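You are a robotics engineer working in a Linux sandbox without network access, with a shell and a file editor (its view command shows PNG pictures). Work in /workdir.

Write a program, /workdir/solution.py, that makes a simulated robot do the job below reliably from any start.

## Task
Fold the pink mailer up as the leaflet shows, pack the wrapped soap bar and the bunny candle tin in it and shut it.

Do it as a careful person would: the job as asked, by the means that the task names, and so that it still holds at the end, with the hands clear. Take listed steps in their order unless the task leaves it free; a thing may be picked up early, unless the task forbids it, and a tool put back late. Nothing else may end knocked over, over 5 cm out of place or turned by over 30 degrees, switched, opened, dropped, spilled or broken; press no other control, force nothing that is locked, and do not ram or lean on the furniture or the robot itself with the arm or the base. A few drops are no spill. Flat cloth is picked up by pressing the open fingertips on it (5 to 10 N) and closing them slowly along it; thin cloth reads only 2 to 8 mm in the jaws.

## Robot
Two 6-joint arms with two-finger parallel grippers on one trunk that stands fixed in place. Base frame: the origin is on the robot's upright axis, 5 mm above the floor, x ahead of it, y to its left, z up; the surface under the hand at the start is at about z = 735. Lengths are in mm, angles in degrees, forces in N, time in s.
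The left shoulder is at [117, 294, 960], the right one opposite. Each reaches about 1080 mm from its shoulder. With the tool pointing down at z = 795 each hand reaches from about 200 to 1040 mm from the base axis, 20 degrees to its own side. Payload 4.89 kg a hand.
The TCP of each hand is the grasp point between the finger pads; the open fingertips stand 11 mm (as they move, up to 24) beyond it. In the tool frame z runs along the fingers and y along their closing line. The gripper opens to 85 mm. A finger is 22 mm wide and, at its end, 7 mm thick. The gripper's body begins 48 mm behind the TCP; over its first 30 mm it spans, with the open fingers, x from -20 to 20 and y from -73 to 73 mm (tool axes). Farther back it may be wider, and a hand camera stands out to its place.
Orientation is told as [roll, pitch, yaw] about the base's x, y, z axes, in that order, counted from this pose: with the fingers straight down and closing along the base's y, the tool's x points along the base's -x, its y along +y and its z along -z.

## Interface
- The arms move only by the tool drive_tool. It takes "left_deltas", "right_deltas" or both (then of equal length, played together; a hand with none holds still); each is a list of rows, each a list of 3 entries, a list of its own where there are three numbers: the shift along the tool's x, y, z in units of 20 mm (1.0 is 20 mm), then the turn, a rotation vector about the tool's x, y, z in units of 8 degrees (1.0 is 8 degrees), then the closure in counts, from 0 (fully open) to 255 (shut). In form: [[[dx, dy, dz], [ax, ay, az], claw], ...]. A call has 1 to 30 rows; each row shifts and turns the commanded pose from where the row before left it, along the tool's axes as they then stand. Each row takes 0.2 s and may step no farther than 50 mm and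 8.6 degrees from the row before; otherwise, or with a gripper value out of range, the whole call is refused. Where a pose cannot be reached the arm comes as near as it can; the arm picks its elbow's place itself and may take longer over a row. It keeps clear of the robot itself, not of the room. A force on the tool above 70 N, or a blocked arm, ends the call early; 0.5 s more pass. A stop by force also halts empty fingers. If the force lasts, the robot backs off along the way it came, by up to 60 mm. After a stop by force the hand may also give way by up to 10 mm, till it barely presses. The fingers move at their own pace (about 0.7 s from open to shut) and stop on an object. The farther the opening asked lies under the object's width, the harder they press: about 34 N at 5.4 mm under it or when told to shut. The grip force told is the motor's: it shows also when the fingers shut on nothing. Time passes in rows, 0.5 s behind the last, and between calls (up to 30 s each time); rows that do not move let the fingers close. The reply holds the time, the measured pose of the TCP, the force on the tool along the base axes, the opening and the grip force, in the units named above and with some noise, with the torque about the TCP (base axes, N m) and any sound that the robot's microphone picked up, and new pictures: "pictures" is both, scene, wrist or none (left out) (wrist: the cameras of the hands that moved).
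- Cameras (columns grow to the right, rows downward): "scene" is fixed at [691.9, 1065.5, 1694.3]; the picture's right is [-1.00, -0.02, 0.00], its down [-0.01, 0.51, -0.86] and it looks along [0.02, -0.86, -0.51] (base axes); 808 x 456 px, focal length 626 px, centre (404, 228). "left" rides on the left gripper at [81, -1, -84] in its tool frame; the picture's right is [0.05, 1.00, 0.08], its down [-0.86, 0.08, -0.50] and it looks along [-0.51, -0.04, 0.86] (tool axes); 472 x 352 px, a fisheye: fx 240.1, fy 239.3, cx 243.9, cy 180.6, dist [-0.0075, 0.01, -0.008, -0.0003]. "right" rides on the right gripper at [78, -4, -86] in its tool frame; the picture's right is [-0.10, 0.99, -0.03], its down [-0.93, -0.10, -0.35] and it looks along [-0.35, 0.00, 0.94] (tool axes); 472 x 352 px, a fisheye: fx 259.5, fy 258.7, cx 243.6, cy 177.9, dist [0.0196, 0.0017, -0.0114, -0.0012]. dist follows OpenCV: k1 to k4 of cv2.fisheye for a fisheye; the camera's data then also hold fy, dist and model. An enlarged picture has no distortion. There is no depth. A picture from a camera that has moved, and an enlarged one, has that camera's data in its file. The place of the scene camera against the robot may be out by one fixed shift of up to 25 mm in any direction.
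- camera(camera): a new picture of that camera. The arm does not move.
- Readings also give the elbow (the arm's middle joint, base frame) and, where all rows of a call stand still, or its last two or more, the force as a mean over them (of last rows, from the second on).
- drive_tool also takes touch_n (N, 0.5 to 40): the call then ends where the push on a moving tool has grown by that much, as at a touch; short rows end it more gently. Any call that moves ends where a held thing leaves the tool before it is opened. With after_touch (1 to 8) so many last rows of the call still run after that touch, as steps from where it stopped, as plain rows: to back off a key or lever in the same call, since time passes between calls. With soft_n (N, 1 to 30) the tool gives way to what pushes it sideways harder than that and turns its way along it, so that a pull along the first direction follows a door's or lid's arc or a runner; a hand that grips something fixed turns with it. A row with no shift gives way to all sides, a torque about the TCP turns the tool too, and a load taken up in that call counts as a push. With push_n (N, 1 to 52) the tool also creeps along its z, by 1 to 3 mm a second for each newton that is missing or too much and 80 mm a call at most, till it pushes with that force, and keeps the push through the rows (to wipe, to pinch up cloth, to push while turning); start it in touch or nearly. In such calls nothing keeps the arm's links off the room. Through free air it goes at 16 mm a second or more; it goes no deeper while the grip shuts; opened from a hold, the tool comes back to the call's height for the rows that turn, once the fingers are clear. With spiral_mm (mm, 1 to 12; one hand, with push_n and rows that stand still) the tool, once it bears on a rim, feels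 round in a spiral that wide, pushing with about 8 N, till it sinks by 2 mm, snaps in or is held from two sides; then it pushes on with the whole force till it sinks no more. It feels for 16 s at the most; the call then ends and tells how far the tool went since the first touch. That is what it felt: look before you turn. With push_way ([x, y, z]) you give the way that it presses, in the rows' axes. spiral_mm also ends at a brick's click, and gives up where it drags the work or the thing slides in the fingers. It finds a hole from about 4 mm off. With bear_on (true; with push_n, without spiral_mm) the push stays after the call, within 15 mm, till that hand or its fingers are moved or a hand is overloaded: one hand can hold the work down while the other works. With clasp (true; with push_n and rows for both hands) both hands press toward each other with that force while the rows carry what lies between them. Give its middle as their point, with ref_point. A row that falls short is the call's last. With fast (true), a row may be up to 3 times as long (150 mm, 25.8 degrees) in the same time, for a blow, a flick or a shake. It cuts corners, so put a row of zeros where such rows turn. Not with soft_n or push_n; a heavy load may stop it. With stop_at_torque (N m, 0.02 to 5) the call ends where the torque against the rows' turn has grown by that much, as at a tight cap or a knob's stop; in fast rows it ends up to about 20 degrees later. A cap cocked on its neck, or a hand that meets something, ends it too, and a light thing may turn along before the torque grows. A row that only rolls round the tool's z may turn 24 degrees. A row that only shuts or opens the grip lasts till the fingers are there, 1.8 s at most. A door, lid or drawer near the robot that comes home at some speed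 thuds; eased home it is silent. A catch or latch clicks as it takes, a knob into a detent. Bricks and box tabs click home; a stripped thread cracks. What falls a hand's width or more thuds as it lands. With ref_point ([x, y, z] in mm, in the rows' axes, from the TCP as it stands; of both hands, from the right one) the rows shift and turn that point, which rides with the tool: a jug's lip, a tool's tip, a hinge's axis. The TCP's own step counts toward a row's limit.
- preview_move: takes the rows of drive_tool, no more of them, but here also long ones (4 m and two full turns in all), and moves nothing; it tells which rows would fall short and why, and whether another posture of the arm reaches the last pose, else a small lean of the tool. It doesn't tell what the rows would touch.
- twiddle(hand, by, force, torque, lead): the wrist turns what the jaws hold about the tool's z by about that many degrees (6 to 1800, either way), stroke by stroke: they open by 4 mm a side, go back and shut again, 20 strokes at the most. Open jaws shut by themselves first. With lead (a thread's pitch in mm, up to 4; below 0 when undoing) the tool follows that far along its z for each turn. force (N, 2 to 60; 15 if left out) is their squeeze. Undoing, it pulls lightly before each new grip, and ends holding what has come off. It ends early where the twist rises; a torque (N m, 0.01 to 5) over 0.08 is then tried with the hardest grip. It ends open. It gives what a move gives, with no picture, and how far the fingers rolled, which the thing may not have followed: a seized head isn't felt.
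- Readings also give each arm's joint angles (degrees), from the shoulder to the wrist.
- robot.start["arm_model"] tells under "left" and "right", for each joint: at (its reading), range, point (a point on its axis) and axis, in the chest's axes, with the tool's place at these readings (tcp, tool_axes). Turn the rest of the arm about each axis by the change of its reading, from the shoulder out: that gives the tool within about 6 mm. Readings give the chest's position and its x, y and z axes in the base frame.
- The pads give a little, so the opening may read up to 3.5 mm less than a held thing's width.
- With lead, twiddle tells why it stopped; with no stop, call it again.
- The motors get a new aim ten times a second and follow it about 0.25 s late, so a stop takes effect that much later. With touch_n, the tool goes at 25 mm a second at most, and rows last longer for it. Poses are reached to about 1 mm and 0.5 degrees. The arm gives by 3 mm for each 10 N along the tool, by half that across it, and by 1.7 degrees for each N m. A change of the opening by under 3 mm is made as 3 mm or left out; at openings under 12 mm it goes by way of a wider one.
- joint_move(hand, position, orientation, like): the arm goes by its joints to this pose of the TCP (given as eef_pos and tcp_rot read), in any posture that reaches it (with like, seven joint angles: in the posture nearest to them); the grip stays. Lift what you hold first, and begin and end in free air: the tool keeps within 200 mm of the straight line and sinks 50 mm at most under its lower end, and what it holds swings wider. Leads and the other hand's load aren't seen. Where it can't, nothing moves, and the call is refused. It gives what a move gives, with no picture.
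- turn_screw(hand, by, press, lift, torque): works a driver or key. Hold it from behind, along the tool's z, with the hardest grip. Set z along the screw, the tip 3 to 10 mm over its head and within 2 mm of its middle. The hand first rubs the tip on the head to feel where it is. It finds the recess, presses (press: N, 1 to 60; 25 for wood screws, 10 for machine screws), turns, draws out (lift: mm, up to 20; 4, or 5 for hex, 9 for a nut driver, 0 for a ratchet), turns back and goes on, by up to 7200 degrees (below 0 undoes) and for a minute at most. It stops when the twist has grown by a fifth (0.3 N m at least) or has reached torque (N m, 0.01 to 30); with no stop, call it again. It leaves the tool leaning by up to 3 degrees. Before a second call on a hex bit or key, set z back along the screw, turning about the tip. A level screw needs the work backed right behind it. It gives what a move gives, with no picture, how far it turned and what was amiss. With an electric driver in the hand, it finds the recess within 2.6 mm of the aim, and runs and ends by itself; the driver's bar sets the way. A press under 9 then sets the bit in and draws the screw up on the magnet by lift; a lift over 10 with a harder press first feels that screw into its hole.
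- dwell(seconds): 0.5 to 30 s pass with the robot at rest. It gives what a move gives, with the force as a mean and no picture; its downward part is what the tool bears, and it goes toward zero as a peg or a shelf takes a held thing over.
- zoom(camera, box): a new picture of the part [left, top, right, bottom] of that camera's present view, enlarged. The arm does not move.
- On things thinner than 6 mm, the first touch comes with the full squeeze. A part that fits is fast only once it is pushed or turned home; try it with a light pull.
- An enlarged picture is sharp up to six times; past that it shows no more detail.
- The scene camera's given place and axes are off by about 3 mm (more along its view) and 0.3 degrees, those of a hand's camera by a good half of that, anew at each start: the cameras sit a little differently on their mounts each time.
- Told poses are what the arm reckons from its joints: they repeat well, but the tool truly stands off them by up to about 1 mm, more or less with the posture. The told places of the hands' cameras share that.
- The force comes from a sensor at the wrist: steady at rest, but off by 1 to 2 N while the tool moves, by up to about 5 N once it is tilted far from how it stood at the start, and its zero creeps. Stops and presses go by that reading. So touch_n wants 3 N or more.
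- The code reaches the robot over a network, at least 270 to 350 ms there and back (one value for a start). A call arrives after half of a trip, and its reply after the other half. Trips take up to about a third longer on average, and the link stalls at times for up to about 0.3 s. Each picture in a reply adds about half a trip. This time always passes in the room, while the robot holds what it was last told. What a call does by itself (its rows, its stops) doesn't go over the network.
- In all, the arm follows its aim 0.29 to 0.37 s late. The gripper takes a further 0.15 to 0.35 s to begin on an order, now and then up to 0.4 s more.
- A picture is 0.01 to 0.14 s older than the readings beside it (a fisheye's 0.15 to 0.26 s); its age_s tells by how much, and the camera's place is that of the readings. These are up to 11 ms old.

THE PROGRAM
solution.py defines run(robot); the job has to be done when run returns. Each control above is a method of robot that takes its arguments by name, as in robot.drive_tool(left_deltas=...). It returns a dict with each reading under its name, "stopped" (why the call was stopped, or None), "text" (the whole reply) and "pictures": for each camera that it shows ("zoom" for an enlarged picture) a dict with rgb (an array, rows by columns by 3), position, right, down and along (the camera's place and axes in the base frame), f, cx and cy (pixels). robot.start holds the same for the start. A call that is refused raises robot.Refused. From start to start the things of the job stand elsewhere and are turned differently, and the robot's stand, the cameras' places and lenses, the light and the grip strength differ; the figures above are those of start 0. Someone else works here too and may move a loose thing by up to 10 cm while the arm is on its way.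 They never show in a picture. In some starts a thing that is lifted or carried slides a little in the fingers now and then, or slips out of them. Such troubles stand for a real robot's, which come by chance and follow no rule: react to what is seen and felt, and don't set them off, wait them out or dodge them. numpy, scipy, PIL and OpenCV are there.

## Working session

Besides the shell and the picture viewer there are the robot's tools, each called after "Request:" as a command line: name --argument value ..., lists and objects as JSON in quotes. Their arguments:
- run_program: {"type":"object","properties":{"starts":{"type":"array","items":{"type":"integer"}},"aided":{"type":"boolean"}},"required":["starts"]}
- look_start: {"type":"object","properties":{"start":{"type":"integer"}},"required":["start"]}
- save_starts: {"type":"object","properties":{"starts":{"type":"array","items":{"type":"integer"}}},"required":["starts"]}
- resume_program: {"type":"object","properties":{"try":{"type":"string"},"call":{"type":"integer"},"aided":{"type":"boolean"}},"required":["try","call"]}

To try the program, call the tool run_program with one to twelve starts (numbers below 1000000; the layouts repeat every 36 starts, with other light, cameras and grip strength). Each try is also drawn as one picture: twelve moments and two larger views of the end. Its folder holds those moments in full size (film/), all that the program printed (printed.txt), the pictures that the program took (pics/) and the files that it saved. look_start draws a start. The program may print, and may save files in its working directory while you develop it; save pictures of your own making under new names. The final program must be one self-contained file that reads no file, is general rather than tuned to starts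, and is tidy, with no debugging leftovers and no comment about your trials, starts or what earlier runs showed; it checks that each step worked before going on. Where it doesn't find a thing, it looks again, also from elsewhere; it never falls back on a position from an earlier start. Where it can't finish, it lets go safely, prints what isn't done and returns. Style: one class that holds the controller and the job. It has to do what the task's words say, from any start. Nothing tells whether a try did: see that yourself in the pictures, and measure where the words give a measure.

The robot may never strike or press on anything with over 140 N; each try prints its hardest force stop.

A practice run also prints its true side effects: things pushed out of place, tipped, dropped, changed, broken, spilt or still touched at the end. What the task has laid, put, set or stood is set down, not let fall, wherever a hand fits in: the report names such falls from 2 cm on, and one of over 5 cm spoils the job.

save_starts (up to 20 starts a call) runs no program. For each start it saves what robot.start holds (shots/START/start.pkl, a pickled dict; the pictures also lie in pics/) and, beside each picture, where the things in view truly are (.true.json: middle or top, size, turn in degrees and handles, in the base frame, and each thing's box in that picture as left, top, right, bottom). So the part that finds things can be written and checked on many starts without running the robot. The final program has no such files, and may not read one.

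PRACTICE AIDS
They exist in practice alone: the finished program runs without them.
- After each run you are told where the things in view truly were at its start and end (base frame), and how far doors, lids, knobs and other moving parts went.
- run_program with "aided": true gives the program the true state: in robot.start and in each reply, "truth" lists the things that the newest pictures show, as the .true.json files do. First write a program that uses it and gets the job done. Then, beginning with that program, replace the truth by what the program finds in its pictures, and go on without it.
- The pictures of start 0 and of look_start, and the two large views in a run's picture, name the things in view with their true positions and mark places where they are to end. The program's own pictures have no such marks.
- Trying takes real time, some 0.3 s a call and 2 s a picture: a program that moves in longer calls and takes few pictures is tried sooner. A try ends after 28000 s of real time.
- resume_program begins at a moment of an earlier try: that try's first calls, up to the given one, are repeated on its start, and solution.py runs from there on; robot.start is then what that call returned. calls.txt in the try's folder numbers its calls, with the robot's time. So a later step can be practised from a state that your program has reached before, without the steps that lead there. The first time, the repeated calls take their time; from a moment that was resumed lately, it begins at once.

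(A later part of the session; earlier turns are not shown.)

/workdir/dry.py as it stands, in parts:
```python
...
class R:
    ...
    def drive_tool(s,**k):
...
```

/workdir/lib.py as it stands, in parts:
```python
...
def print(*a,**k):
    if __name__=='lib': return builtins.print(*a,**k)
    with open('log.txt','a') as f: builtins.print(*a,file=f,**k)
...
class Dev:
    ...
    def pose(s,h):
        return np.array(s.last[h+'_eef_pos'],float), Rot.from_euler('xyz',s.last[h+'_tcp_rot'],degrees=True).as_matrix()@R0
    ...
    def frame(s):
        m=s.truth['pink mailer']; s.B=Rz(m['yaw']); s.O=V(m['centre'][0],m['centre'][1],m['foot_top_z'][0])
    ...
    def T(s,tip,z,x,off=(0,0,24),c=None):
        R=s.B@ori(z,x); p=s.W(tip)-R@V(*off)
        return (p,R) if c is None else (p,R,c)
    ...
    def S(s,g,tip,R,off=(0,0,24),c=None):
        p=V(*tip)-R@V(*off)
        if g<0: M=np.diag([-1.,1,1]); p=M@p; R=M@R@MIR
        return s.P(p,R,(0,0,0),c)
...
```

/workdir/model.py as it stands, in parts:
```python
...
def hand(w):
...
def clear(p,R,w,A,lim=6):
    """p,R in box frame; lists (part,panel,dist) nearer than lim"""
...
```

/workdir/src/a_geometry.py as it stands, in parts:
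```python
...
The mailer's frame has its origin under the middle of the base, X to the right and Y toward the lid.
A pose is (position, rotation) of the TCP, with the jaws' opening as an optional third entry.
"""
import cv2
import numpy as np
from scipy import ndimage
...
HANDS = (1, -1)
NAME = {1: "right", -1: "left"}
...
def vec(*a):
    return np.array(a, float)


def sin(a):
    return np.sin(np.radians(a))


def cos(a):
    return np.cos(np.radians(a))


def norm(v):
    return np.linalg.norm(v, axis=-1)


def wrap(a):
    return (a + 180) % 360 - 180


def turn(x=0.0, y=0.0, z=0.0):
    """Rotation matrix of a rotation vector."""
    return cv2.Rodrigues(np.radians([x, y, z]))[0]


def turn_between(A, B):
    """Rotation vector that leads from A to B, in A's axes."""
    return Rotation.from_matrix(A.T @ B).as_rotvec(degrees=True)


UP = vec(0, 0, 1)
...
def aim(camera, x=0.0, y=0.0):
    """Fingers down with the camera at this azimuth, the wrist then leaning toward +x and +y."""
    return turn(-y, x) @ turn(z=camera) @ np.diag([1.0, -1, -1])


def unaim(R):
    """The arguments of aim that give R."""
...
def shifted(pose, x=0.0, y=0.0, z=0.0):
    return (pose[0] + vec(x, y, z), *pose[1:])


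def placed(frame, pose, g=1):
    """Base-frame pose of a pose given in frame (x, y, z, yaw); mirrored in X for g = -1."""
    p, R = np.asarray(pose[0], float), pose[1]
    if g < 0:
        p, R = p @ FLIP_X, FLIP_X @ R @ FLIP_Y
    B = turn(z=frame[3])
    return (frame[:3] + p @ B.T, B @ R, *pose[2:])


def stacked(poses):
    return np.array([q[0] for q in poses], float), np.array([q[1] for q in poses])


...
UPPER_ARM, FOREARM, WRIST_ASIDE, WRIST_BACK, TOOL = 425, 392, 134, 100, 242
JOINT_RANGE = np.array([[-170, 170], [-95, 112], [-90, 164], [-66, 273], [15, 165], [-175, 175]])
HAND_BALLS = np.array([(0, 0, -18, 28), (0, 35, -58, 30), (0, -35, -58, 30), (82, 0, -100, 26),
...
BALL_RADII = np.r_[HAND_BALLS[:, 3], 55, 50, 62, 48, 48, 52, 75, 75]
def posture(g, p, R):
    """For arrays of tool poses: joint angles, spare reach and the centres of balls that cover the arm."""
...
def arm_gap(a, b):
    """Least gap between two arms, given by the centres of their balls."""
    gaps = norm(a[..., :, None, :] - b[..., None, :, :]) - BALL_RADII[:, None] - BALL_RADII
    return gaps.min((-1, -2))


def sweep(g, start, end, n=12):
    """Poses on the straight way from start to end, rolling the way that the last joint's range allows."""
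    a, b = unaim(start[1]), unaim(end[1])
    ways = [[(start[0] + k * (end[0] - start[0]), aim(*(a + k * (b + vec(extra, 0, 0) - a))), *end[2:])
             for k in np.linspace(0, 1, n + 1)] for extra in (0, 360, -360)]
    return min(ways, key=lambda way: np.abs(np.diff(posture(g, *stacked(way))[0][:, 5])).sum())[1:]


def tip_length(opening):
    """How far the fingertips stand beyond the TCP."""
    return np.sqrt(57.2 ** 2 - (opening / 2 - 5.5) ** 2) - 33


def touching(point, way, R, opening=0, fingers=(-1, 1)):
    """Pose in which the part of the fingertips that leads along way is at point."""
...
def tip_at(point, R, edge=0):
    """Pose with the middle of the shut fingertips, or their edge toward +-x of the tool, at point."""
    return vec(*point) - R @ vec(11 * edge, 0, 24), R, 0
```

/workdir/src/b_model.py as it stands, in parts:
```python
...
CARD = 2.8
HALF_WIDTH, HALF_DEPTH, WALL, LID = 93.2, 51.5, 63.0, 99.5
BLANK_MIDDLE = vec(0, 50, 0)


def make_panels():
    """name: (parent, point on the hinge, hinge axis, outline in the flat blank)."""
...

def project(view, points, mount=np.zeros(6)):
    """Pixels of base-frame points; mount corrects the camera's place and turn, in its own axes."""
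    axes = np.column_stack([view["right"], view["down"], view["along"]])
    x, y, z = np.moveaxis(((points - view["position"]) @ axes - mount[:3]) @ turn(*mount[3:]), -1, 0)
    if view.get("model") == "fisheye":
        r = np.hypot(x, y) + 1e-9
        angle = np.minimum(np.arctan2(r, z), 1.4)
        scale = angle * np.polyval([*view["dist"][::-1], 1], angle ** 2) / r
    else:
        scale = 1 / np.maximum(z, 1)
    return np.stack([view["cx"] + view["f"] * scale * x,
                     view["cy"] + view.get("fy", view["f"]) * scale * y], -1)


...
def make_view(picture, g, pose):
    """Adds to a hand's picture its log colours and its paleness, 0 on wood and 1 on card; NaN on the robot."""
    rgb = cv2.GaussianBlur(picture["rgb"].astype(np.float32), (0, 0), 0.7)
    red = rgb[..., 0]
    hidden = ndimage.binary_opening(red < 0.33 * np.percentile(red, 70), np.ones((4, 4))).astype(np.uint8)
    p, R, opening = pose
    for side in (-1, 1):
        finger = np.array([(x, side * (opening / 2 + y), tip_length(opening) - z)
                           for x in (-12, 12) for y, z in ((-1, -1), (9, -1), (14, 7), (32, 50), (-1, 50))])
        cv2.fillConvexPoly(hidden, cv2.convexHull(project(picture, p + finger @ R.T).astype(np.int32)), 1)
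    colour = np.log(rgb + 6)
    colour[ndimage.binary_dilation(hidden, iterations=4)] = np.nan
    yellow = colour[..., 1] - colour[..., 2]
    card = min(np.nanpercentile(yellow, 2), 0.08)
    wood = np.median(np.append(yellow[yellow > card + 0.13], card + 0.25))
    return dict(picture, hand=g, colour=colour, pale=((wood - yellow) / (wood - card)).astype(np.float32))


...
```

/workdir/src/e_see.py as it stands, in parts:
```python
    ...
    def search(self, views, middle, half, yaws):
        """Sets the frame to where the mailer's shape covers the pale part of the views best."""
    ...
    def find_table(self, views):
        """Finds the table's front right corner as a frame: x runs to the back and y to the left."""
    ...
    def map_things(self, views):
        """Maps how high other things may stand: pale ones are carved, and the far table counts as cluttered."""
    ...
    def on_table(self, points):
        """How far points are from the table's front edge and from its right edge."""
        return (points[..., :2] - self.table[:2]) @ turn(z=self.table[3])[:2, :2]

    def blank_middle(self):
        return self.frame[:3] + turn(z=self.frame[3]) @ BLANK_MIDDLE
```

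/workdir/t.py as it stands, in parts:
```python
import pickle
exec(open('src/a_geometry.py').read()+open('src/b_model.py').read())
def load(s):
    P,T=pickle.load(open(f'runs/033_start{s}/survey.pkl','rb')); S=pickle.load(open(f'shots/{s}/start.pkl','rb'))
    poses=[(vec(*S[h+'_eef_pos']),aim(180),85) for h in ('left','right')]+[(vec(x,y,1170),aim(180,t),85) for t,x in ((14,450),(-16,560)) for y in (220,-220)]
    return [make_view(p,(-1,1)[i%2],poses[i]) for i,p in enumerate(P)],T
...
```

```bash
cd /workdir && python3 - <<'E'
s=open('src/b_model.py').read()
a=s.index('def project'); b=s.index('    if view.get("model")')
s=s[:a]+'''def project(view, points, mount=np.zeros(6)):
    """Pixels of base-frame points; mount corrects the camera's place and turn, in the tool's axes."""
    axes = turn(*view["tool"] @ mount[3:]) @ np.column_stack([view["right"], view["down"], view["along"]])
    x, y, z = np.moveaxis((points - view["position"] - view["tool"] @ mount[:3]) @ axes, -1, 0)
'''+s[b:]
s=s.replace('''    p, R, opening = pose
    for side''','''    p, R, opening = pose
    view = dict(picture, hand=g, tool=R)
    for side''').replace('project(picture, p + finger','project(view, p + finger').replace('dict(picture, hand=g, colour','dict(view, colour')
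s=s.replace('''BLANK_MIDDLE = vec(0, 50, 0)
''','''BLANK_MIDDLE = vec(0, 50, 0)
ITEMS = {"tin": (52, 52, 18, 0.8), "soap": (81, 51, 21, 0.93)}  # length, width, height, share of that box filled
MAP_MIDDLE, MAP_HALF, MAP_STEP = (700, 0), (600, 1000), 10
''')
open('src/b_model.py','w').write(s)
s=open('src/a_geometry.py').read()
a=s.index('def sweep'); b=s.index('def tip_length')
s=s[:a]+'''def sweep(g, start, goals, step=40):
    """Poses, a row apart, that lead from start through the goals, rolling the way the last joint allows."""
    poses = []
    for goal in goals:
        a, change = unaim(start[1]), wrap(unaim(goal[1]) - unaim(start[1]))
        ways = []
        for extra in (0, -360 * np.sign(change[0])) if abs(change[0]) > 20 else (0,):
            roll = change + vec(extra, 0, 0)
            n = int(np.ceil(max(norm(goal[0] - start[0]) / step, norm(roll) / 7.2, 1)))
            ways.append([(start[0] + k * (goal[0] - start[0]), aim(*(a + k * roll)), goal[2])
                         for k in np.linspace(0, 1, n + 1)])
        if len(ways) > 1:
            ways.sort(key=lambda way: np.abs(np.diff(posture(g, *stacked(way))[0][:, 5])).sum())
        poses += ways[0][1:]
        start = goal
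    return poses


'''+s[b:]
s=s.replace("A pose is (position, rotation) of the TCP, with the jaws' opening as an optional third entry.","A pose is the TCP's position, its rotation matrix and the jaws' opening.")
s=s.replace('''def placed(''','''def opened(pose, opening):
    return pose[0], pose[1], opening


def placed(''')
open('src/a_geometry.py','w').write(s)
E
cat > src/c_poses.py <<'E'
# ---------------------------------------------------------------- the right hand's poses in the mailer's frame

HOME = (vec(265, -10, 190), aim(-45), 0)
LOOKOUT = (vec(135, -5, 290), aim(0, 20), 85)
CALIBRATION = [(vec(-10, 40, 260), aim(-165), 85), (vec(0, -20, 280), aim(-90, 0, -12), 85), LOOKOUT]
LEDGE = aim(180, 50)


def pressing(x, y, z, R):
    return touching(vec(x, y, z), -UP, R)


HOLD_BASE = pressing(0, -12, CARD, aim(-90, 30))
HOLD_SIDE = pressing(160, 0, CARD, aim(0, 30))
HOLD_INSIDE = pressing(40, 12, CARD, aim(-48, 4.6, -17))
HOLD_RIM = pressing(97, -24, 62, aim(0, 20, -5))


def blend(table, x):
    """Row of a table, interpolated at x in its first column."""
    table = np.array(table, float)
    return [np.interp(x, table[:, 0], column) for column in table.T[1:]]


def wall_face(x, side, angle, radius):
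    """Point on the outside of the front (side -1) or back (+1) wall, folded to this angle."""
    return vec(x, side * (HALF_DEPTH + radius * cos(angle) + CARD / 2 * sin(angle)),
               radius * sin(angle) + CARD / 2 * (1 - cos(angle)))


def front_pinch(camera, lean, tilt=0, lift=0):
    return (vec(0, -HALF_DEPTH - 34 * sin(tilt), CARD / 2 + 34 * cos(tilt) + lift),
            turn(tilt) @ aim(camera, lean), 0)


def under_lid(angle, x=58):
    return tip_at((x, HALF_DEPTH + 200 * cos(angle), CARD / 2 + 200 * sin(angle)), LEDGE, 1)


def ear_push(side, angle):
    """Fingertips low on the outside of a front (side -1) or back (+1) ear."""
    R = aim(*blend([(-30, 35, 38, 18), (0, 35, 40, 12), (30, 25, 38, 0), (60, 0, 28, -10), (90, -30, 16, -16),
                    (120, -50, 8, -18), (150, -70, 4, -22), (175, -85, 2, -25)] if side > 0 else
                   [(-30, -110, -5, -24), (0, -110, 4, -22), (30, -120, 18, -24), (60, -135, 27, -17),
                    (90, -145, 20, -9), (120, -135, 12, -5), (150, -115, 7, -3), (175, -95, 2, -2)], angle))
    along, way = vec(cos(angle), -side * sin(angle), 0), vec(-sin(angle), -side * cos(angle), 0)
    p = touching(vec(89.9, side * HALF_DEPTH, 0) + 37 * along - CARD / 2 * way, way, R)[0]
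    return vec(p[0], p[1], pressing(0, 0, 7, R)[0][2]), R, 0


def inner_face(outer, rim, slope, radius, y):
    """Point on the inner side wall's outside, and the way to push it, for these angles of the side."""
    way = vec(-sin(slope), 0, cos(slope))
    parts = ((WALL, outer), (6.9, outer + rim), (radius, slope))
    return vec(HALF_WIDTH, y, CARD / 2) + sum(n * vec(cos(a), 0, sin(a)) for n, a in parts) - CARD / 2 * way, way


def straddle(slope, radius, lean, forward, camera=-90):
    """One finger on the inner side wall and, once that has come over, the other outside the outer wall."""
    R = turn(forward * -camera / 90) @ aim(camera, lean)
    point, way = inner_face(90, np.interp(slope, (235, 270), (12, 60)), slope, radius,
                            -21 * (1 + camera / 90) + (forward - 6) * 0.55)
    opening = max(0, (95 - point[0]) / cos(lean) * np.interp(slope, (140, 175), (0, 1)))
    return touching(point, way, R, opening, (-np.sign(R[0, 1]),) if opening else (-1, 1))


def astride(height, opening):
    """Jaws either side of a rolled side wall, with the palm at about this height."""
    return vec(90, 25, height - 50.4), aim(-90, 0, -35), opening


def wing_push(angle):
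    R = aim(-90, *blend([(-20, 20, 8), (0, 20, 5), (45, 26, 5), (90, 30, -15), (120, 20, -32), (170, 3, -38)], angle))
    along, way = vec(cos(angle), -sin(angle), 0), vec(-sin(angle), -cos(angle), 0)
    hinge = vec(82, np.interp(angle, (-20, 0, 60, 120, 160), (55, 46, 44, 54, 60)), 112)
    return touching(hinge + 42 * along - CARD / 2 * way, way, R)


def tuck_drag(lean, bend, radius):
    """Front finger of the open jaws on the tuck flap, with the lid leaning forward by lean."""
    way = vec(0, -cos(lean + bend), -sin(lean + bend))
    point = vec(20, 49, 64.4) + sum(n * vec(0, -sin(a), cos(a)) for n, a in ((LID, lean), (radius, lean + bend)))
    return touching(point - CARD / 2 * way, way, aim(0), 50, (1,))


def lid_close(forward, height, lean):
    """Open jaws over the lid's front fold, the front fingertip this far from the lid's hinge."""
    R = aim(0, 0, -lean)
    return vec(20, 50.2 - forward, 64.4 + height) - R @ vec(0, 25, tip_length(50)), R, 50


def item_grip(name, camera, lean, opening):
    """Jaws round the top of the soap or the tin, in a frame under its middle with Y along it."""
    _, width, height, _ = ITEMS[name]
    R = aim(camera, 0, -lean)
    return vec(0, 0, height - 11.5) - R[:, 2] * tip_length(width), R, opening


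EVERY_HAND = stacked([HOME, *CALIBRATION, HOLD_SIDE, HOLD_INSIDE, tip_at((242, -21, 0), aim(0)), astride(50, 9),
                      *(ear_push(side, angle) for side in (-1, 1) for angle in (-30, 60, 160)),
                      shifted(ear_push(1, -30), 30, 14, 30), shifted(wing_push(-20), 60, 0, 30), wing_push(158)])
LID_HAND = stacked([tip_at((0, 290, 0), aim(-90)), under_lid(5, 92), under_lid(70), under_lid(144),
                    tip_at((20, 0, 30), aim(180, 10)), lid_close(130, -12, 0), tuck_drag(-8, 25, 46)])
FLOOR_NEEDED = np.array([(x, y, 0) for half, near, far in ((260, -55, 55), (165, -95, 115), (140, 115, 210), (110, 210, 275),
                                                           (20, 275, 305))
                         for x in np.linspace(-half, half, half // 12 + 2) for y in np.linspace(near, far, 6)])


E
cat > src/d_move.py <<'E'
class MailerJob:
    """The controller and the job."""

    def __init__(self, robot):
        self.robot = robot
        self.reading = robot.start
        self.pose = {g: self.measured(g) for g in HANDS}
        self.clicks = 0
        self.mount = {g: np.zeros(6) for g in HANDS}
        self.frame = vec(700, 0, 740, 0)
        self.folds = {}
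        self.items = {}
        self.table = self.heights = self.distances = self.spot = self.lid_hand = None

    # ------------------------------------------------------------ moving

    def measured(self, g):
        angles = self.reading[NAME[g] + "_tcp_rot"]
        R = Rotation.from_euler("xyz", angles, degrees=True).as_matrix() @ aim(180)
        return vec(*self.reading[NAME[g] + "_eef_pos"]), R, min(self.reading[NAME[g] + "_opening"], 85)

    def force(self, g):
        return vec(*self.reading[NAME[g] + "_contact_force"])

    def local(self, point, g=1):
        """A base-frame point in the mailer's frame, mirrored for the left hand."""
        return (point - self.frame[:3]) @ turn(z=self.frame[3]) * vec(g, 1, 1)

    def play(self, ways, rest=0, **options):
        """Drives the hands through poses that are a row apart, then rests; tells whether a touch ended it."""
        count = max(map(len, ways.values())) + rest
        ways = {g: (way + way[-1:] * count)[:count] for g, way in ways.items()}
        done = 0
        while done < count:
            deltas = {}
            for g, way in ways.items():
                rows = deltas[NAME[g] + "_deltas"] = []
                for goal in way[done:done + 30]:
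                    p, R, _ = self.pose[g]
                    rows.append([((goal[0] - p) @ R / 20).tolist(), (turn_between(R, goal[1]) / 8).tolist(),
                                 int(np.clip(round(255 - 3 * goal[2]), 0, 255))])
                    self.pose[g] = goal
            try:
                self.reading = self.robot.drive_tool(**deltas, **options)
                stop = self.reading["stopped"] or ("out of reach" in self.reading["text"] and "out of reach")
                self.clicks += "click" in self.reading["text"]
            except self.robot.Refused as refusal:
                stop = f"refused: {refusal}"
            if not stop:
                done += 30
                continue
            # After any stop both hands go on from their measured poses.
            ways = {g: ways.get(g, [self.pose[g]] * count) for g in HANDS}
            self.pose = {g: opened(self.measured(g), self.pose[g][2]) for g in HANDS}
            row = re.search(r"row (\d+)", stop)
            if "held thing" in stop and row:
                done = min(done + int(row[1]), count - 1)
            elif "touch_n" in options and "reach" not in stop:
                return True
            else:
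                raise RuntimeError(f"a move was stopped ({stop})")
        return False

    def drive(self, g, *goals, step=40, **options):
        """Moves a hand through base-frame poses, at most step mm a row."""
        return self.play({g: sweep(g, self.pose[g], goals, step)}, **options)

    def move(self, g, *goals, **options):
        """Moves a hand through poses of the mailer's frame, mirrored for the left hand."""
        return self.drive(g, *(placed(self.frame, goal, g) for goal in goals), **options)

    def grip(self, g, opening):
        """Sets the jaws and returns the opening that they reach."""
        self.drive(g, opened(self.pose[g], opening), rest=3)
        return self.measured(g)[2]

    def rise(self, g, height):
        """Lifts a hand straight up, till its TCP is this high above the table."""
        lack = self.frame[2] + height - self.pose[g][0][2]
        if lack > 1:
            self.drive(g, shifted(self.pose[g], z=lack), step=25)

    def travel(self, goals):
        """Takes both hands through free air, together or in turn, whichever keeps them farther apart."""
        ways = {g: [self.pose[g]] + sweep(g, self.pose[g], [goals.get(g, self.pose[g])]) for g in HANDS}
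        balls = {g: posture(g, *stacked(ways[g]))[2] for g in HANDS}
        rows = np.arange(len(ways[1]) + len(ways[-1]))

        def gap(waits):
            return min(60, arm_gap(*(balls[g][np.clip(rows - waits[g], 0, len(ways[g]) - 1)] for g in HANDS)).min())

        waits = max(({1: 0, -1: 0}, {1: len(ways[-1]), -1: 0}, {1: 0, -1: len(ways[1])}), key=gap)
        self.play({g: ways[g][:1] * waits[g] + ways[g][1:] for g in HANDS}, rest=1)

    def hold(self, g, pose, force=45):
        """Brings a hand down on a base-frame pose and leaves it pressing there."""
        self.drive(g, shifted(pose, z=14))
        self.drive(g, shifted(pose, z=-0.3 * force), step=6)
        for _ in range(3):
            felt = self.force(g)
            if abs(felt[2] - force) < 4:
                return
            self.drive(g, shifted(self.pose[g], *0.35 * felt[:2], 0.45 * (felt[2] - force)), step=6)
        if self.force(g)[2] < force / 2:
            raise RuntimeError("the holding hand found nothing to press on")

    def withdraw(self):
        """Lets go and lifts both hands clear."""
        for g in HANDS:
            if self.measured(g)[2] > 1.5:
                self.grip(g, min(85, self.measured(g)[2] + 16))
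            self.rise(g, 200)

    # ------------------------------------------------------------ planning

    def room(self, g, p, R):
        """Room to spare in each of these poses, against the arm's limits and all that stands round it."""
        joints, reach, balls = posture(g, p, R)
        heights = balls[..., 2] - self.frame[2]
        gaps = [heights, self.on_table(balls)[..., 1], self.clearance(balls)]
        gaps += [np.hypot(np.maximum(norm(balls[..., :2] - place[:2]) - ITEMS[name][0] / 2, 0), heights - 10)
                 for name, place in self.items.items()]
        gaps = np.min(gaps, 0) - BALL_RADII
        from_trunk = (balls[:, :-5, 0] - BALL_RADII[:-5]).min(1) - TRUNK_FRONT
        from_stops = np.minimum(joints - JOINT_RANGE[:, 0], JOINT_RANGE[:, 1] - joints).min(1)
        return np.min([gaps[:, 1:].min(1), reach - 5, from_trunk, 5 * from_stops], 0), balls

    def room_along(self, g, way):
        """Least room on a way of poses; none if the last joint would have to pass its stop."""
        rolls = posture(g, *stacked(way))[0][:, 5]
        return self.room(g, *stacked(way))[0].min() - 1000 * (np.abs(np.diff(rolls)).max() > 180)

    def clearance(self, points):
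        """Distance of points from the mapped things."""
        cells = (points - vec(*np.subtract(MAP_MIDDLE, MAP_HALF), self.frame[2])) / MAP_STEP
        return ndimage.map_coordinates(self.distances, np.moveaxis(cells, -1, 0)[::-1], order=1, mode="nearest")

    def parking(self, g, way):
        """Pose for a hand that keeps it clear of the other hand's way."""
        spots = [(vec(x, -g * y, self.frame[2] + 330), aim(180), self.pose[g][2])
                 for x in (340, 420, 500) for y in range(0, 750, 50)]
        room, balls = self.room(g, *stacked(spots))
        gap = arm_gap(balls[:, None], posture(-g, *stacked(way))[2]).min(1)
        detour = norm(stacked(spots)[0] - self.pose[g][0])
        return spots[np.argmax(np.minimum(np.minimum(2 * room, gap), 90) - detour / 50)]

    def plan_spot(self):
        """Chooses where to fold, so that both hands have room, and which hand does the lid."""
        plans = []
        for depth, left, skew in product(range(85, 330, 20), range(470, 660, 20), (0, 0.5, 1)):
            spot = vec(*placed(self.table, (vec(depth, left, 0), np.eye(3)))[0], skew * self.table[3] - 90)
            floor = placed(spot, (FLOOR_NEEDED, np.eye(3)))[0]
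            corners = placed(spot, (vec(0, -HALF_DEPTH, 0) + np.outer(HANDS, (240, 0, 0)), np.eye(3)))[0]
            room = min(self.clearance(floor).min(), self.on_table(corners).min() + 10,
                       *(self.room(g, *placed(spot, EVERY_HAND, g))[0].min() for g in HANDS))
            crowding = sum(np.interp(self.floor_gap(name, place, spot), (0, 1, 20), (14, 4, 0))
                           for name, place in self.items.items())
            for g in HANDS:
                least = min(room, self.room(g, *placed(spot, LID_HAND, g))[0].min(), 35)
                plans.append((least - crowding - abs(spot[0] - 560) / 40 - abs(spot[1]) / 80, g, *spot))
        _, self.lid_hand, *spot = max(plans)
        self.spot = vec(*spot)
        return max(plans)[0]

    @staticmethod
    def floor_gap(name, place, spot):
        """Gap between an item and the floor that the folding needs."""
        return norm(placed(spot, (FLOOR_NEEDED, np.eye(3)))[0] - place[:3]).min() - 0.58 * ITEMS[name][0]

    def plan_front_wall(self):
        """Room, lifting hand, X and camera azimuth of its finger, and the other hand's holding pose."""
        leans = np.array(list(product((25, 35, 43, 50), range(-15, 200, 15), range(0, 360, 30))))
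        holds = stacked([pressing(0, 90, CARD, aim(way + spin, lean * cos(way), lean * sin(way)))
                         for lean, way, spin in leans])
        plans = []
        for g, x, camera in product(HANDS, (-60, -24, 24, 60), (-90, 90)):
            way = [placed(self.frame, tip_at((x, y, z), aim(camera)))
                   for y, z in ((-135, 190), (-135, 0), (-62, 55), (-10, 28))]
            p, R = placed(self.frame, shifted(holds, x))
            room, balls = self.room(-g, p, R)
            room = np.minimum(room, self.room(-g, p + 120 * UP, R)[0])
            room = np.minimum(room, arm_gap(balls[:, None], posture(g, *stacked(way))[2]).min(1))
            room = np.minimum(room, min(self.room_along(g, way), 30))
            merit = room - np.abs(leans[:, 0] - 33) / 3 - 3 * np.abs(sin(leans[:, 2])) - abs(x) / 12 - camera / 40
            i = merit.argmax()
            plans.append((merit[i], room[i], g, x, camera, (p[i], R[i], 0)))
        return max(plans, key=lambda plan: plan[0])[1:]

    def plan_carry(self):
        """Room, hand and way for taking the blank by its front wall to the folding spot."""
        here, there = self.blank_middle(), placed(self.spot, (BLANK_MIDDLE, np.eye(3)))[0]
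        there[2] = here[2]
        short = wrap(self.spot[3] - self.frame[3])
        plans = []
        for g, camera, lean, swing in product(HANDS, (0, 180), (0, -20, 20), (short, short - 360 * np.sign(short))):
            frames = []
            for k in np.linspace(0, 1, int(abs(swing) / 12) + 2):
                yaw = self.frame[3] + k * swing
                frames.append(vec(*here + k * (there - here) - turn(z=yaw) @ BLANK_MIDDLE, yaw))
            down, up = front_pinch(camera, lean), front_pinch(camera, lean, 19, 36)
            way = [placed(frames[0], down), *(placed(frame, up) for frame in frames), placed(frames[-1], down)]
            room = min(self.room_along(g, [shifted(way[0], z=90), *way]), 30)
            plans.append((room - abs(lean) / 4 - abs(swing) / 20, room, g, way))
        return max(plans, key=lambda plan: plan[0])[1:]

    def plan_pack(self, name, place, frame):
        """Room, hand and way (over the item, round it, up, ..., over the mailer in frame) for packing an item."""
        x, y, _ = (place[:3] - frame[:3]) @ turn(z=frame[3])
        yaws = range(0, 360, 30) if name == "tin" else (place[3] - 90, place[3] + 90)
        plans = []
        for g, yaw, camera, lean in product(HANDS, yaws, (-90, 90), (14, 20, 28)):
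            grip = item_grip(name, camera, lean, 85)
            at_item = placed(vec(*place[:3], yaw), grip)
            way = [shifted(at_item, z=120), at_item, shifted(at_item, z=36)]
            room = min(self.room(g, *stacked(way))[0].min(), 30)
            if room > 0:
                side = g if abs(x) < 100 else np.sign(x)
                stops = [(side * 250, max(y, 160), 36)] if y > 0 and abs(x) < 250 else []
                stops += [(side * 240, -25, 75), (side * 150, -25, 80), (0, -25, 80)]
                way += sweep(g, way[-1], [placed(frame, shifted(grip, *stop)) for stop in stops], 30)
                room = min(self.room_along(g, way), 30)
            plans.append((room - abs(lean - 20) / 2 - camera / 20 - len(way) / 5 + 4 * np.sign(g * x),
                          room, g, grip, way))
        return max(plans, key=lambda plan: plan[0])[1:]

E
python3 - <<'E'
s=open('/workdir/src/a_geometry.py').read()
s=s.replace("import cv2\n","import re\nfrom itertools import product\n\nimport cv2\n").replace("JOINT_RANGE =","TRUNK_FRONT = 130\nJOINT_RANGE =")
open('/workdir/src/a_geometry.py','w').write(s)
E
cat > t3.py <<'E'
import pickle,glob,json,time,os,sys
exec(''.join(open(f).read() for f in sorted(glob.glob('src/[a-e]*.py'))))
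np.set_printoptions(precision=0,suppress=True,linewidth=200)
def truth(s):
    return {t['name']:t for f in glob.glob(f'shots/{s}/pics/*.true.json') for t in json.load(open(f))['things']}
class Rb: pass
def job(s):
    r=Rb(); r.start=S=pickle.load(open(f'shots/{s}/start.pkl','rb')); j=MailerJob(r); T=truth(s)
    if os.path.exists(f'/tmp/j{s}.pkl'): j.__dict__.update(pickle.load(open(f'/tmp/j{s}.pkl','rb'))); return j
    W=[make_view(S['pictures'][NAME[g]],g,j.measured(g)) for g in HANDS]
    m=T['pink mailer']; z=m['foot_top_z'][0]; j.frame=vec(*m['centre'][:2],z,m['yaw'])
    j.items={n:vec(*T[k]['centre'][:2],z,T[k]['yaw']) for n,k in (('tin','bunny candle tin'),('soap','wrapped soap bar'))}
    j.find_table(W+[make_view(S['pictures']['scene'],1,j.measured(1))]); j.map_things(W)
    pickle.dump({k:v for k,v in j.__dict__.items() if k in('frame','items','table','heights','distances')},open(f'/tmp/j{s}.pkl','wb')); return j
if __name__=='__main__':
  for s in range(36):
    j=job(s); t=time.time(); q=j.plan_spot(); f=j.plan_front_wall(); c=j.plan_carry()
    P=[j.plan_pack(n,p,j.spot) for n,p in j.items.items()]
    print(s,j.on_table(j.blank_middle()),'spot %d'%q,j.spot[[0,1,3]],j.on_table(j.spot),j.lid_hand,[int(j.floor_gap(n,p,j.spot)) for n,p in j.items.items()],'| fw %d g%d x%d c%d'%f[:4],unaim(turn(z=-j.frame[3])@f[4][1]),'| carry %d %d'%c[:2],len(c[2]),'| pack',[(int(p[0]),p[1]) for p in P],'%.0f'%(time.time()-t))
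E
python3 t3.py
```

```text
0 [320. 470.] spot 6 [ 559. -179. -102.] [205. 590.] 1 [19, 155] | fw 30 g1 x24 c-90 [60. 18. 30.] | carry 30 1 15 | pack [(30, -1), (30, 1)] 2
1 [354. 488.] spot 5 [562. 218. -74.] [125. 590.] -1 [96, 194] | fw 30 g-1 x-24 c-90 [60. 18. 30.] | carry 30 -1 15 | pack [(3, -1), (0, -1)] 2
2 [342. 490.] spot -14 [ 457. -132.  -91.] [205. 510.] 1 [137, 65] | fw 20 g1 x60 c90 [105.  11.  42.] | carry 30 1 17 | pack [(30, 1), (17, 1)] 2
3 [270. 390.] spot -27 [622.  27. -90.] [145. 510.] -1 [131, 91] | fw 28 g-1 x24 c-90 [45. 25. 25.] | carry 30 1 4 | pack [(-1, -1), (-25, 1)] 2
4 [328. 548.] spot 7 [561.  66. -76.] [245. 550.] -1 [23, 18] | fw 30 g1 x-24 c-90 [90.  0. 35.] | carry 30 1 4 | pack [(30, -1), (30, 1)] 2
5 [302. 438.] spot 7 [547. -81. -88.] [225. 570.] 1 [137, 22] | fw 30 g1 x-24 c-90 [60. 18. 30.] | carry 30 1 9 | pack [(30, 1), (15, -1)] 2
6 [406. 388.] spot 1 [ 483. -129.  -98.] [225. 550.] 1 [110, 17] | fw 30 g1 x-24 c-90 [105.  -9.  34.] | carry 30 1 9 | pack [(30, 1), (30, -1)] 2
7 [412. 502.] spot 6 [ 562. -145.  -91.] [165. 530.] 1 [49, 204] | fw 30 g-1 x60 c-90 [60. 18. 30.] | carry 30 1 11 | pack [(-1, -1), (30, 1)] 2
8 [340. 512.] spot 7 [551. -27. -88.] [165. 530.] 1 [87, 204] | fw 30 g1 x-24 c-90 [90.  0. 35.] | carry 30 1 7 | pack [(3, -1), (30, 1)] 2
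9 [378. 452.] spot 8 [549. -12. -76.] [145. 490.] 1 [79, 110] | fw 28 g1 x-24 c-90 [135. -25.  25.] | carry 30 1 4 | pack [(30, -1), (30, 1)] 2
10 [288. 364.] spot -6 [ 521. -275.  -96.] [145. 510.] 1 [243, 1] | fw 24 g1 x24 c-90 [45. 25. 25.] | carry 30 1 17 | pack [(30, 1), (30, -1)] 2
11 [206. 420.] spot 8 [548.  -0. -84.] [125. 550.] 1 [48, 182] | fw 18 g1 x60 c-90 [15. 34.  9.] | carry 30 1 18 | pack [(30, 1), (30, 1)] 2
12 [338. 404.] spot 6 [493. -58. -79.] [105. 510.] 1 [223, 21] | fw 30 g-1 x-24 c-90 [60. 18. 30.] | carry 30 1 10 | pack [(30, 1), (30, -1)] 2
13 [194. 414.] spot 8 [562. -31. -88.] [145. 570.] 1 [42, 235] | fw 30 g-1 x-24 c-90 [60. 18. 30.] | carry 30 1 12 | pack [(14, -1), (30, 1)] 2
14 [362. 424.] spot 6 [494.  -3. -77.] [ 85. 490.] 1 [31, 75] | fw 30 g-1 x-24 c-90 [60. 18. 30.] | carry 30 -1 14 | pack [(30, -1), (30, 1)] 2
15 [270. 552.] spot 0 [462.  -7. -79.] [165. 510.] 1 [77, 162] | fw 30 g1 x-24 c-90 [60. 18. 30.] | carry 30 1 14 | pack [(27, -1), (0, 1)] 2
16 [202. 562.] spot 8 [560.  -8. -84.] [125. 530.] 1 [44, 40] | fw 30 g1 x-24 c-90 [60. 18. 30.] | carry 30 1 15 | pack [(30, 1), (30, 1)] 2
17 [268. 520.] spot 8 [557.  -2. -90.] [ 85. 570.] 1 [160, 266] | fw 30 g1 x-24 c-90 [60. 18. 30.] | carry 30 1 12 | pack [(-5, -1), (30, 1)] 2
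18 [258. 486.] spot 7 [ 540.  -37. -102.] [105. 650.] 1 [22, 339] | fw 30 g1 x-24 c-90 [60. 18. 30.] | carry 30 1 15 | pack [(30, 1), (30, 1)] 2
19 [286. 330.] spot -9 [ 524. -193.  -98.] [185. 550.] 1 [-18, 229] | fw 30 g1 x24 c-90 [60. 18. 30.] | carry 30 1 16 | pack [(30, 1), (-43, 1)] 2
20 [368. 538.] spot 6 [ 549. -122.  -94.] [185. 530.] 1 [205, 23] | fw 30 g1 x-24 c-90 [60. 18. 30.] | carry 30 1 14 | pack [(30, 1), (4, -1)] 2
21 [382. 380.] spot 8 [566.  11. -90.] [185. 550.] 1 [100, 240] | fw 30 g1 x24 c-90 [60. 18. 30.] | carry 18 1 13 | pack [(30, -1), (28, 1)] 2
22 [270. 456.] spot 6 [596.  66. -90.] [125. 530.] -1 [18, 184] | fw 30 g1 x-24 c-90 [60. 18. 30.] | carry 30 1 14 | pack [(30, -1), (14, 1)] 2
23 [364. 370.] spot 2 [ 488. -202.  -92.] [125. 470.] 1 [145, 12] | fw 24 g1 x-24 c90 [30. 22. 37.] | carry 30 1 17 | pack [(30, 1), (30, -1)] 2
24 [254. 488.] spot 6 [ 557. -125.  -90.] [ 85. 550.] 1 [230, 26] | fw 30 g1 x-24 c-90 [60. 18. 30.] | carry 30 1 16 | pack [(30, 1), (15, -1)] 2
25 [312. 478.] spot 8 [568.   7. -84.] [105. 510.] -1 [149, 183] | fw 30 g1 x-24 c-90 [180. -30.  18.] | carry 30 1 4 | pack [(30, -1), (29, 1)] 2
26 [274. 342.] spot -5 [556. -20. -90.] [185. 550.] 1 [-19, 213] | fw 30 g1 x24 c-90 [60. 18. 30.] | carry 30 1 22 | pack [(30, -1), (20, 1)] 2
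27 [344. 522.] spot 8 [562. -28. -90.] [165. 610.] 1 [43, 253] | fw 30 g1 x-24 c-90 [105.  -9.  34.] | carry 30 1 7 | pack [(7, -1), (30, 1)] 2
28 [362. 406.] spot 5 [ 559. -178.  -95.] [305. 490.] 1 [45, 22] | fw 30 g-1 x-24 c-90 [60. 18. 30.] | carry 30 1 7 | pack [(30, 1), (30, -1)] 2
29 [312. 448.] spot -26 [ 471. -226.  -98.] [245. 570.] 1 [97, 7] | fw 30 g-1 x-24 c-90 [60. 18. 30.] | carry 30 1 8 | pack [(3, 1), (10, -1)] 2
30 [354. 436.] spot 5 [ 562. -204.  -90.] [245. 530.] 1 [25, 120] | fw 28 g1 x-24 c-90 [45. 25. 25.] | carry 27 1 15 | pack [(30, -1), (30, 1)] 2
31 [304. 360.] spot 3 [ 580. -141.  -90.] [ 85. 490.] 1 [238, 6] | fw 26 g1 x24 c-90 [75.  9. 34.] | carry 13 1 13 | pack [(30, 1), (30, -1)] 2
32 [306. 346.] spot 7 [577. -56. -89.] [245. 570.] 1 [25, 180] | fw 30 g-1 x24 c-90 [60. 18. 30.] | carry 30 1 13 | pack [(19, -1), (30, 1)] 2
33 [314. 446.] spot 7 [525. -34. -90.] [105. 530.] 1 [148, 102] | fw 30 g-1 x-24 c-90 [60. 18. 30.] | carry 30 1 12 | pack [(-2, -1), (30, 1)] 1
34 [176. 444.] spot 7 [ 561. -104.  -92.] [165. 550.] 1 [130, 297] | fw 30 g1 x-24 c-90 [60. 18. 30.] | carry 30 1 16 | pack [(14, -1), (17, 1)] 2
35 [158. 508.] spot -33 [629. -67. -90.] [ 85. 490.] 1 [37, 116] | fw 15 g1 x60 c-90 [30. 30. 17.] | carry 30 1 13 | pack [(30, 1), (30, 1)] 2
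```

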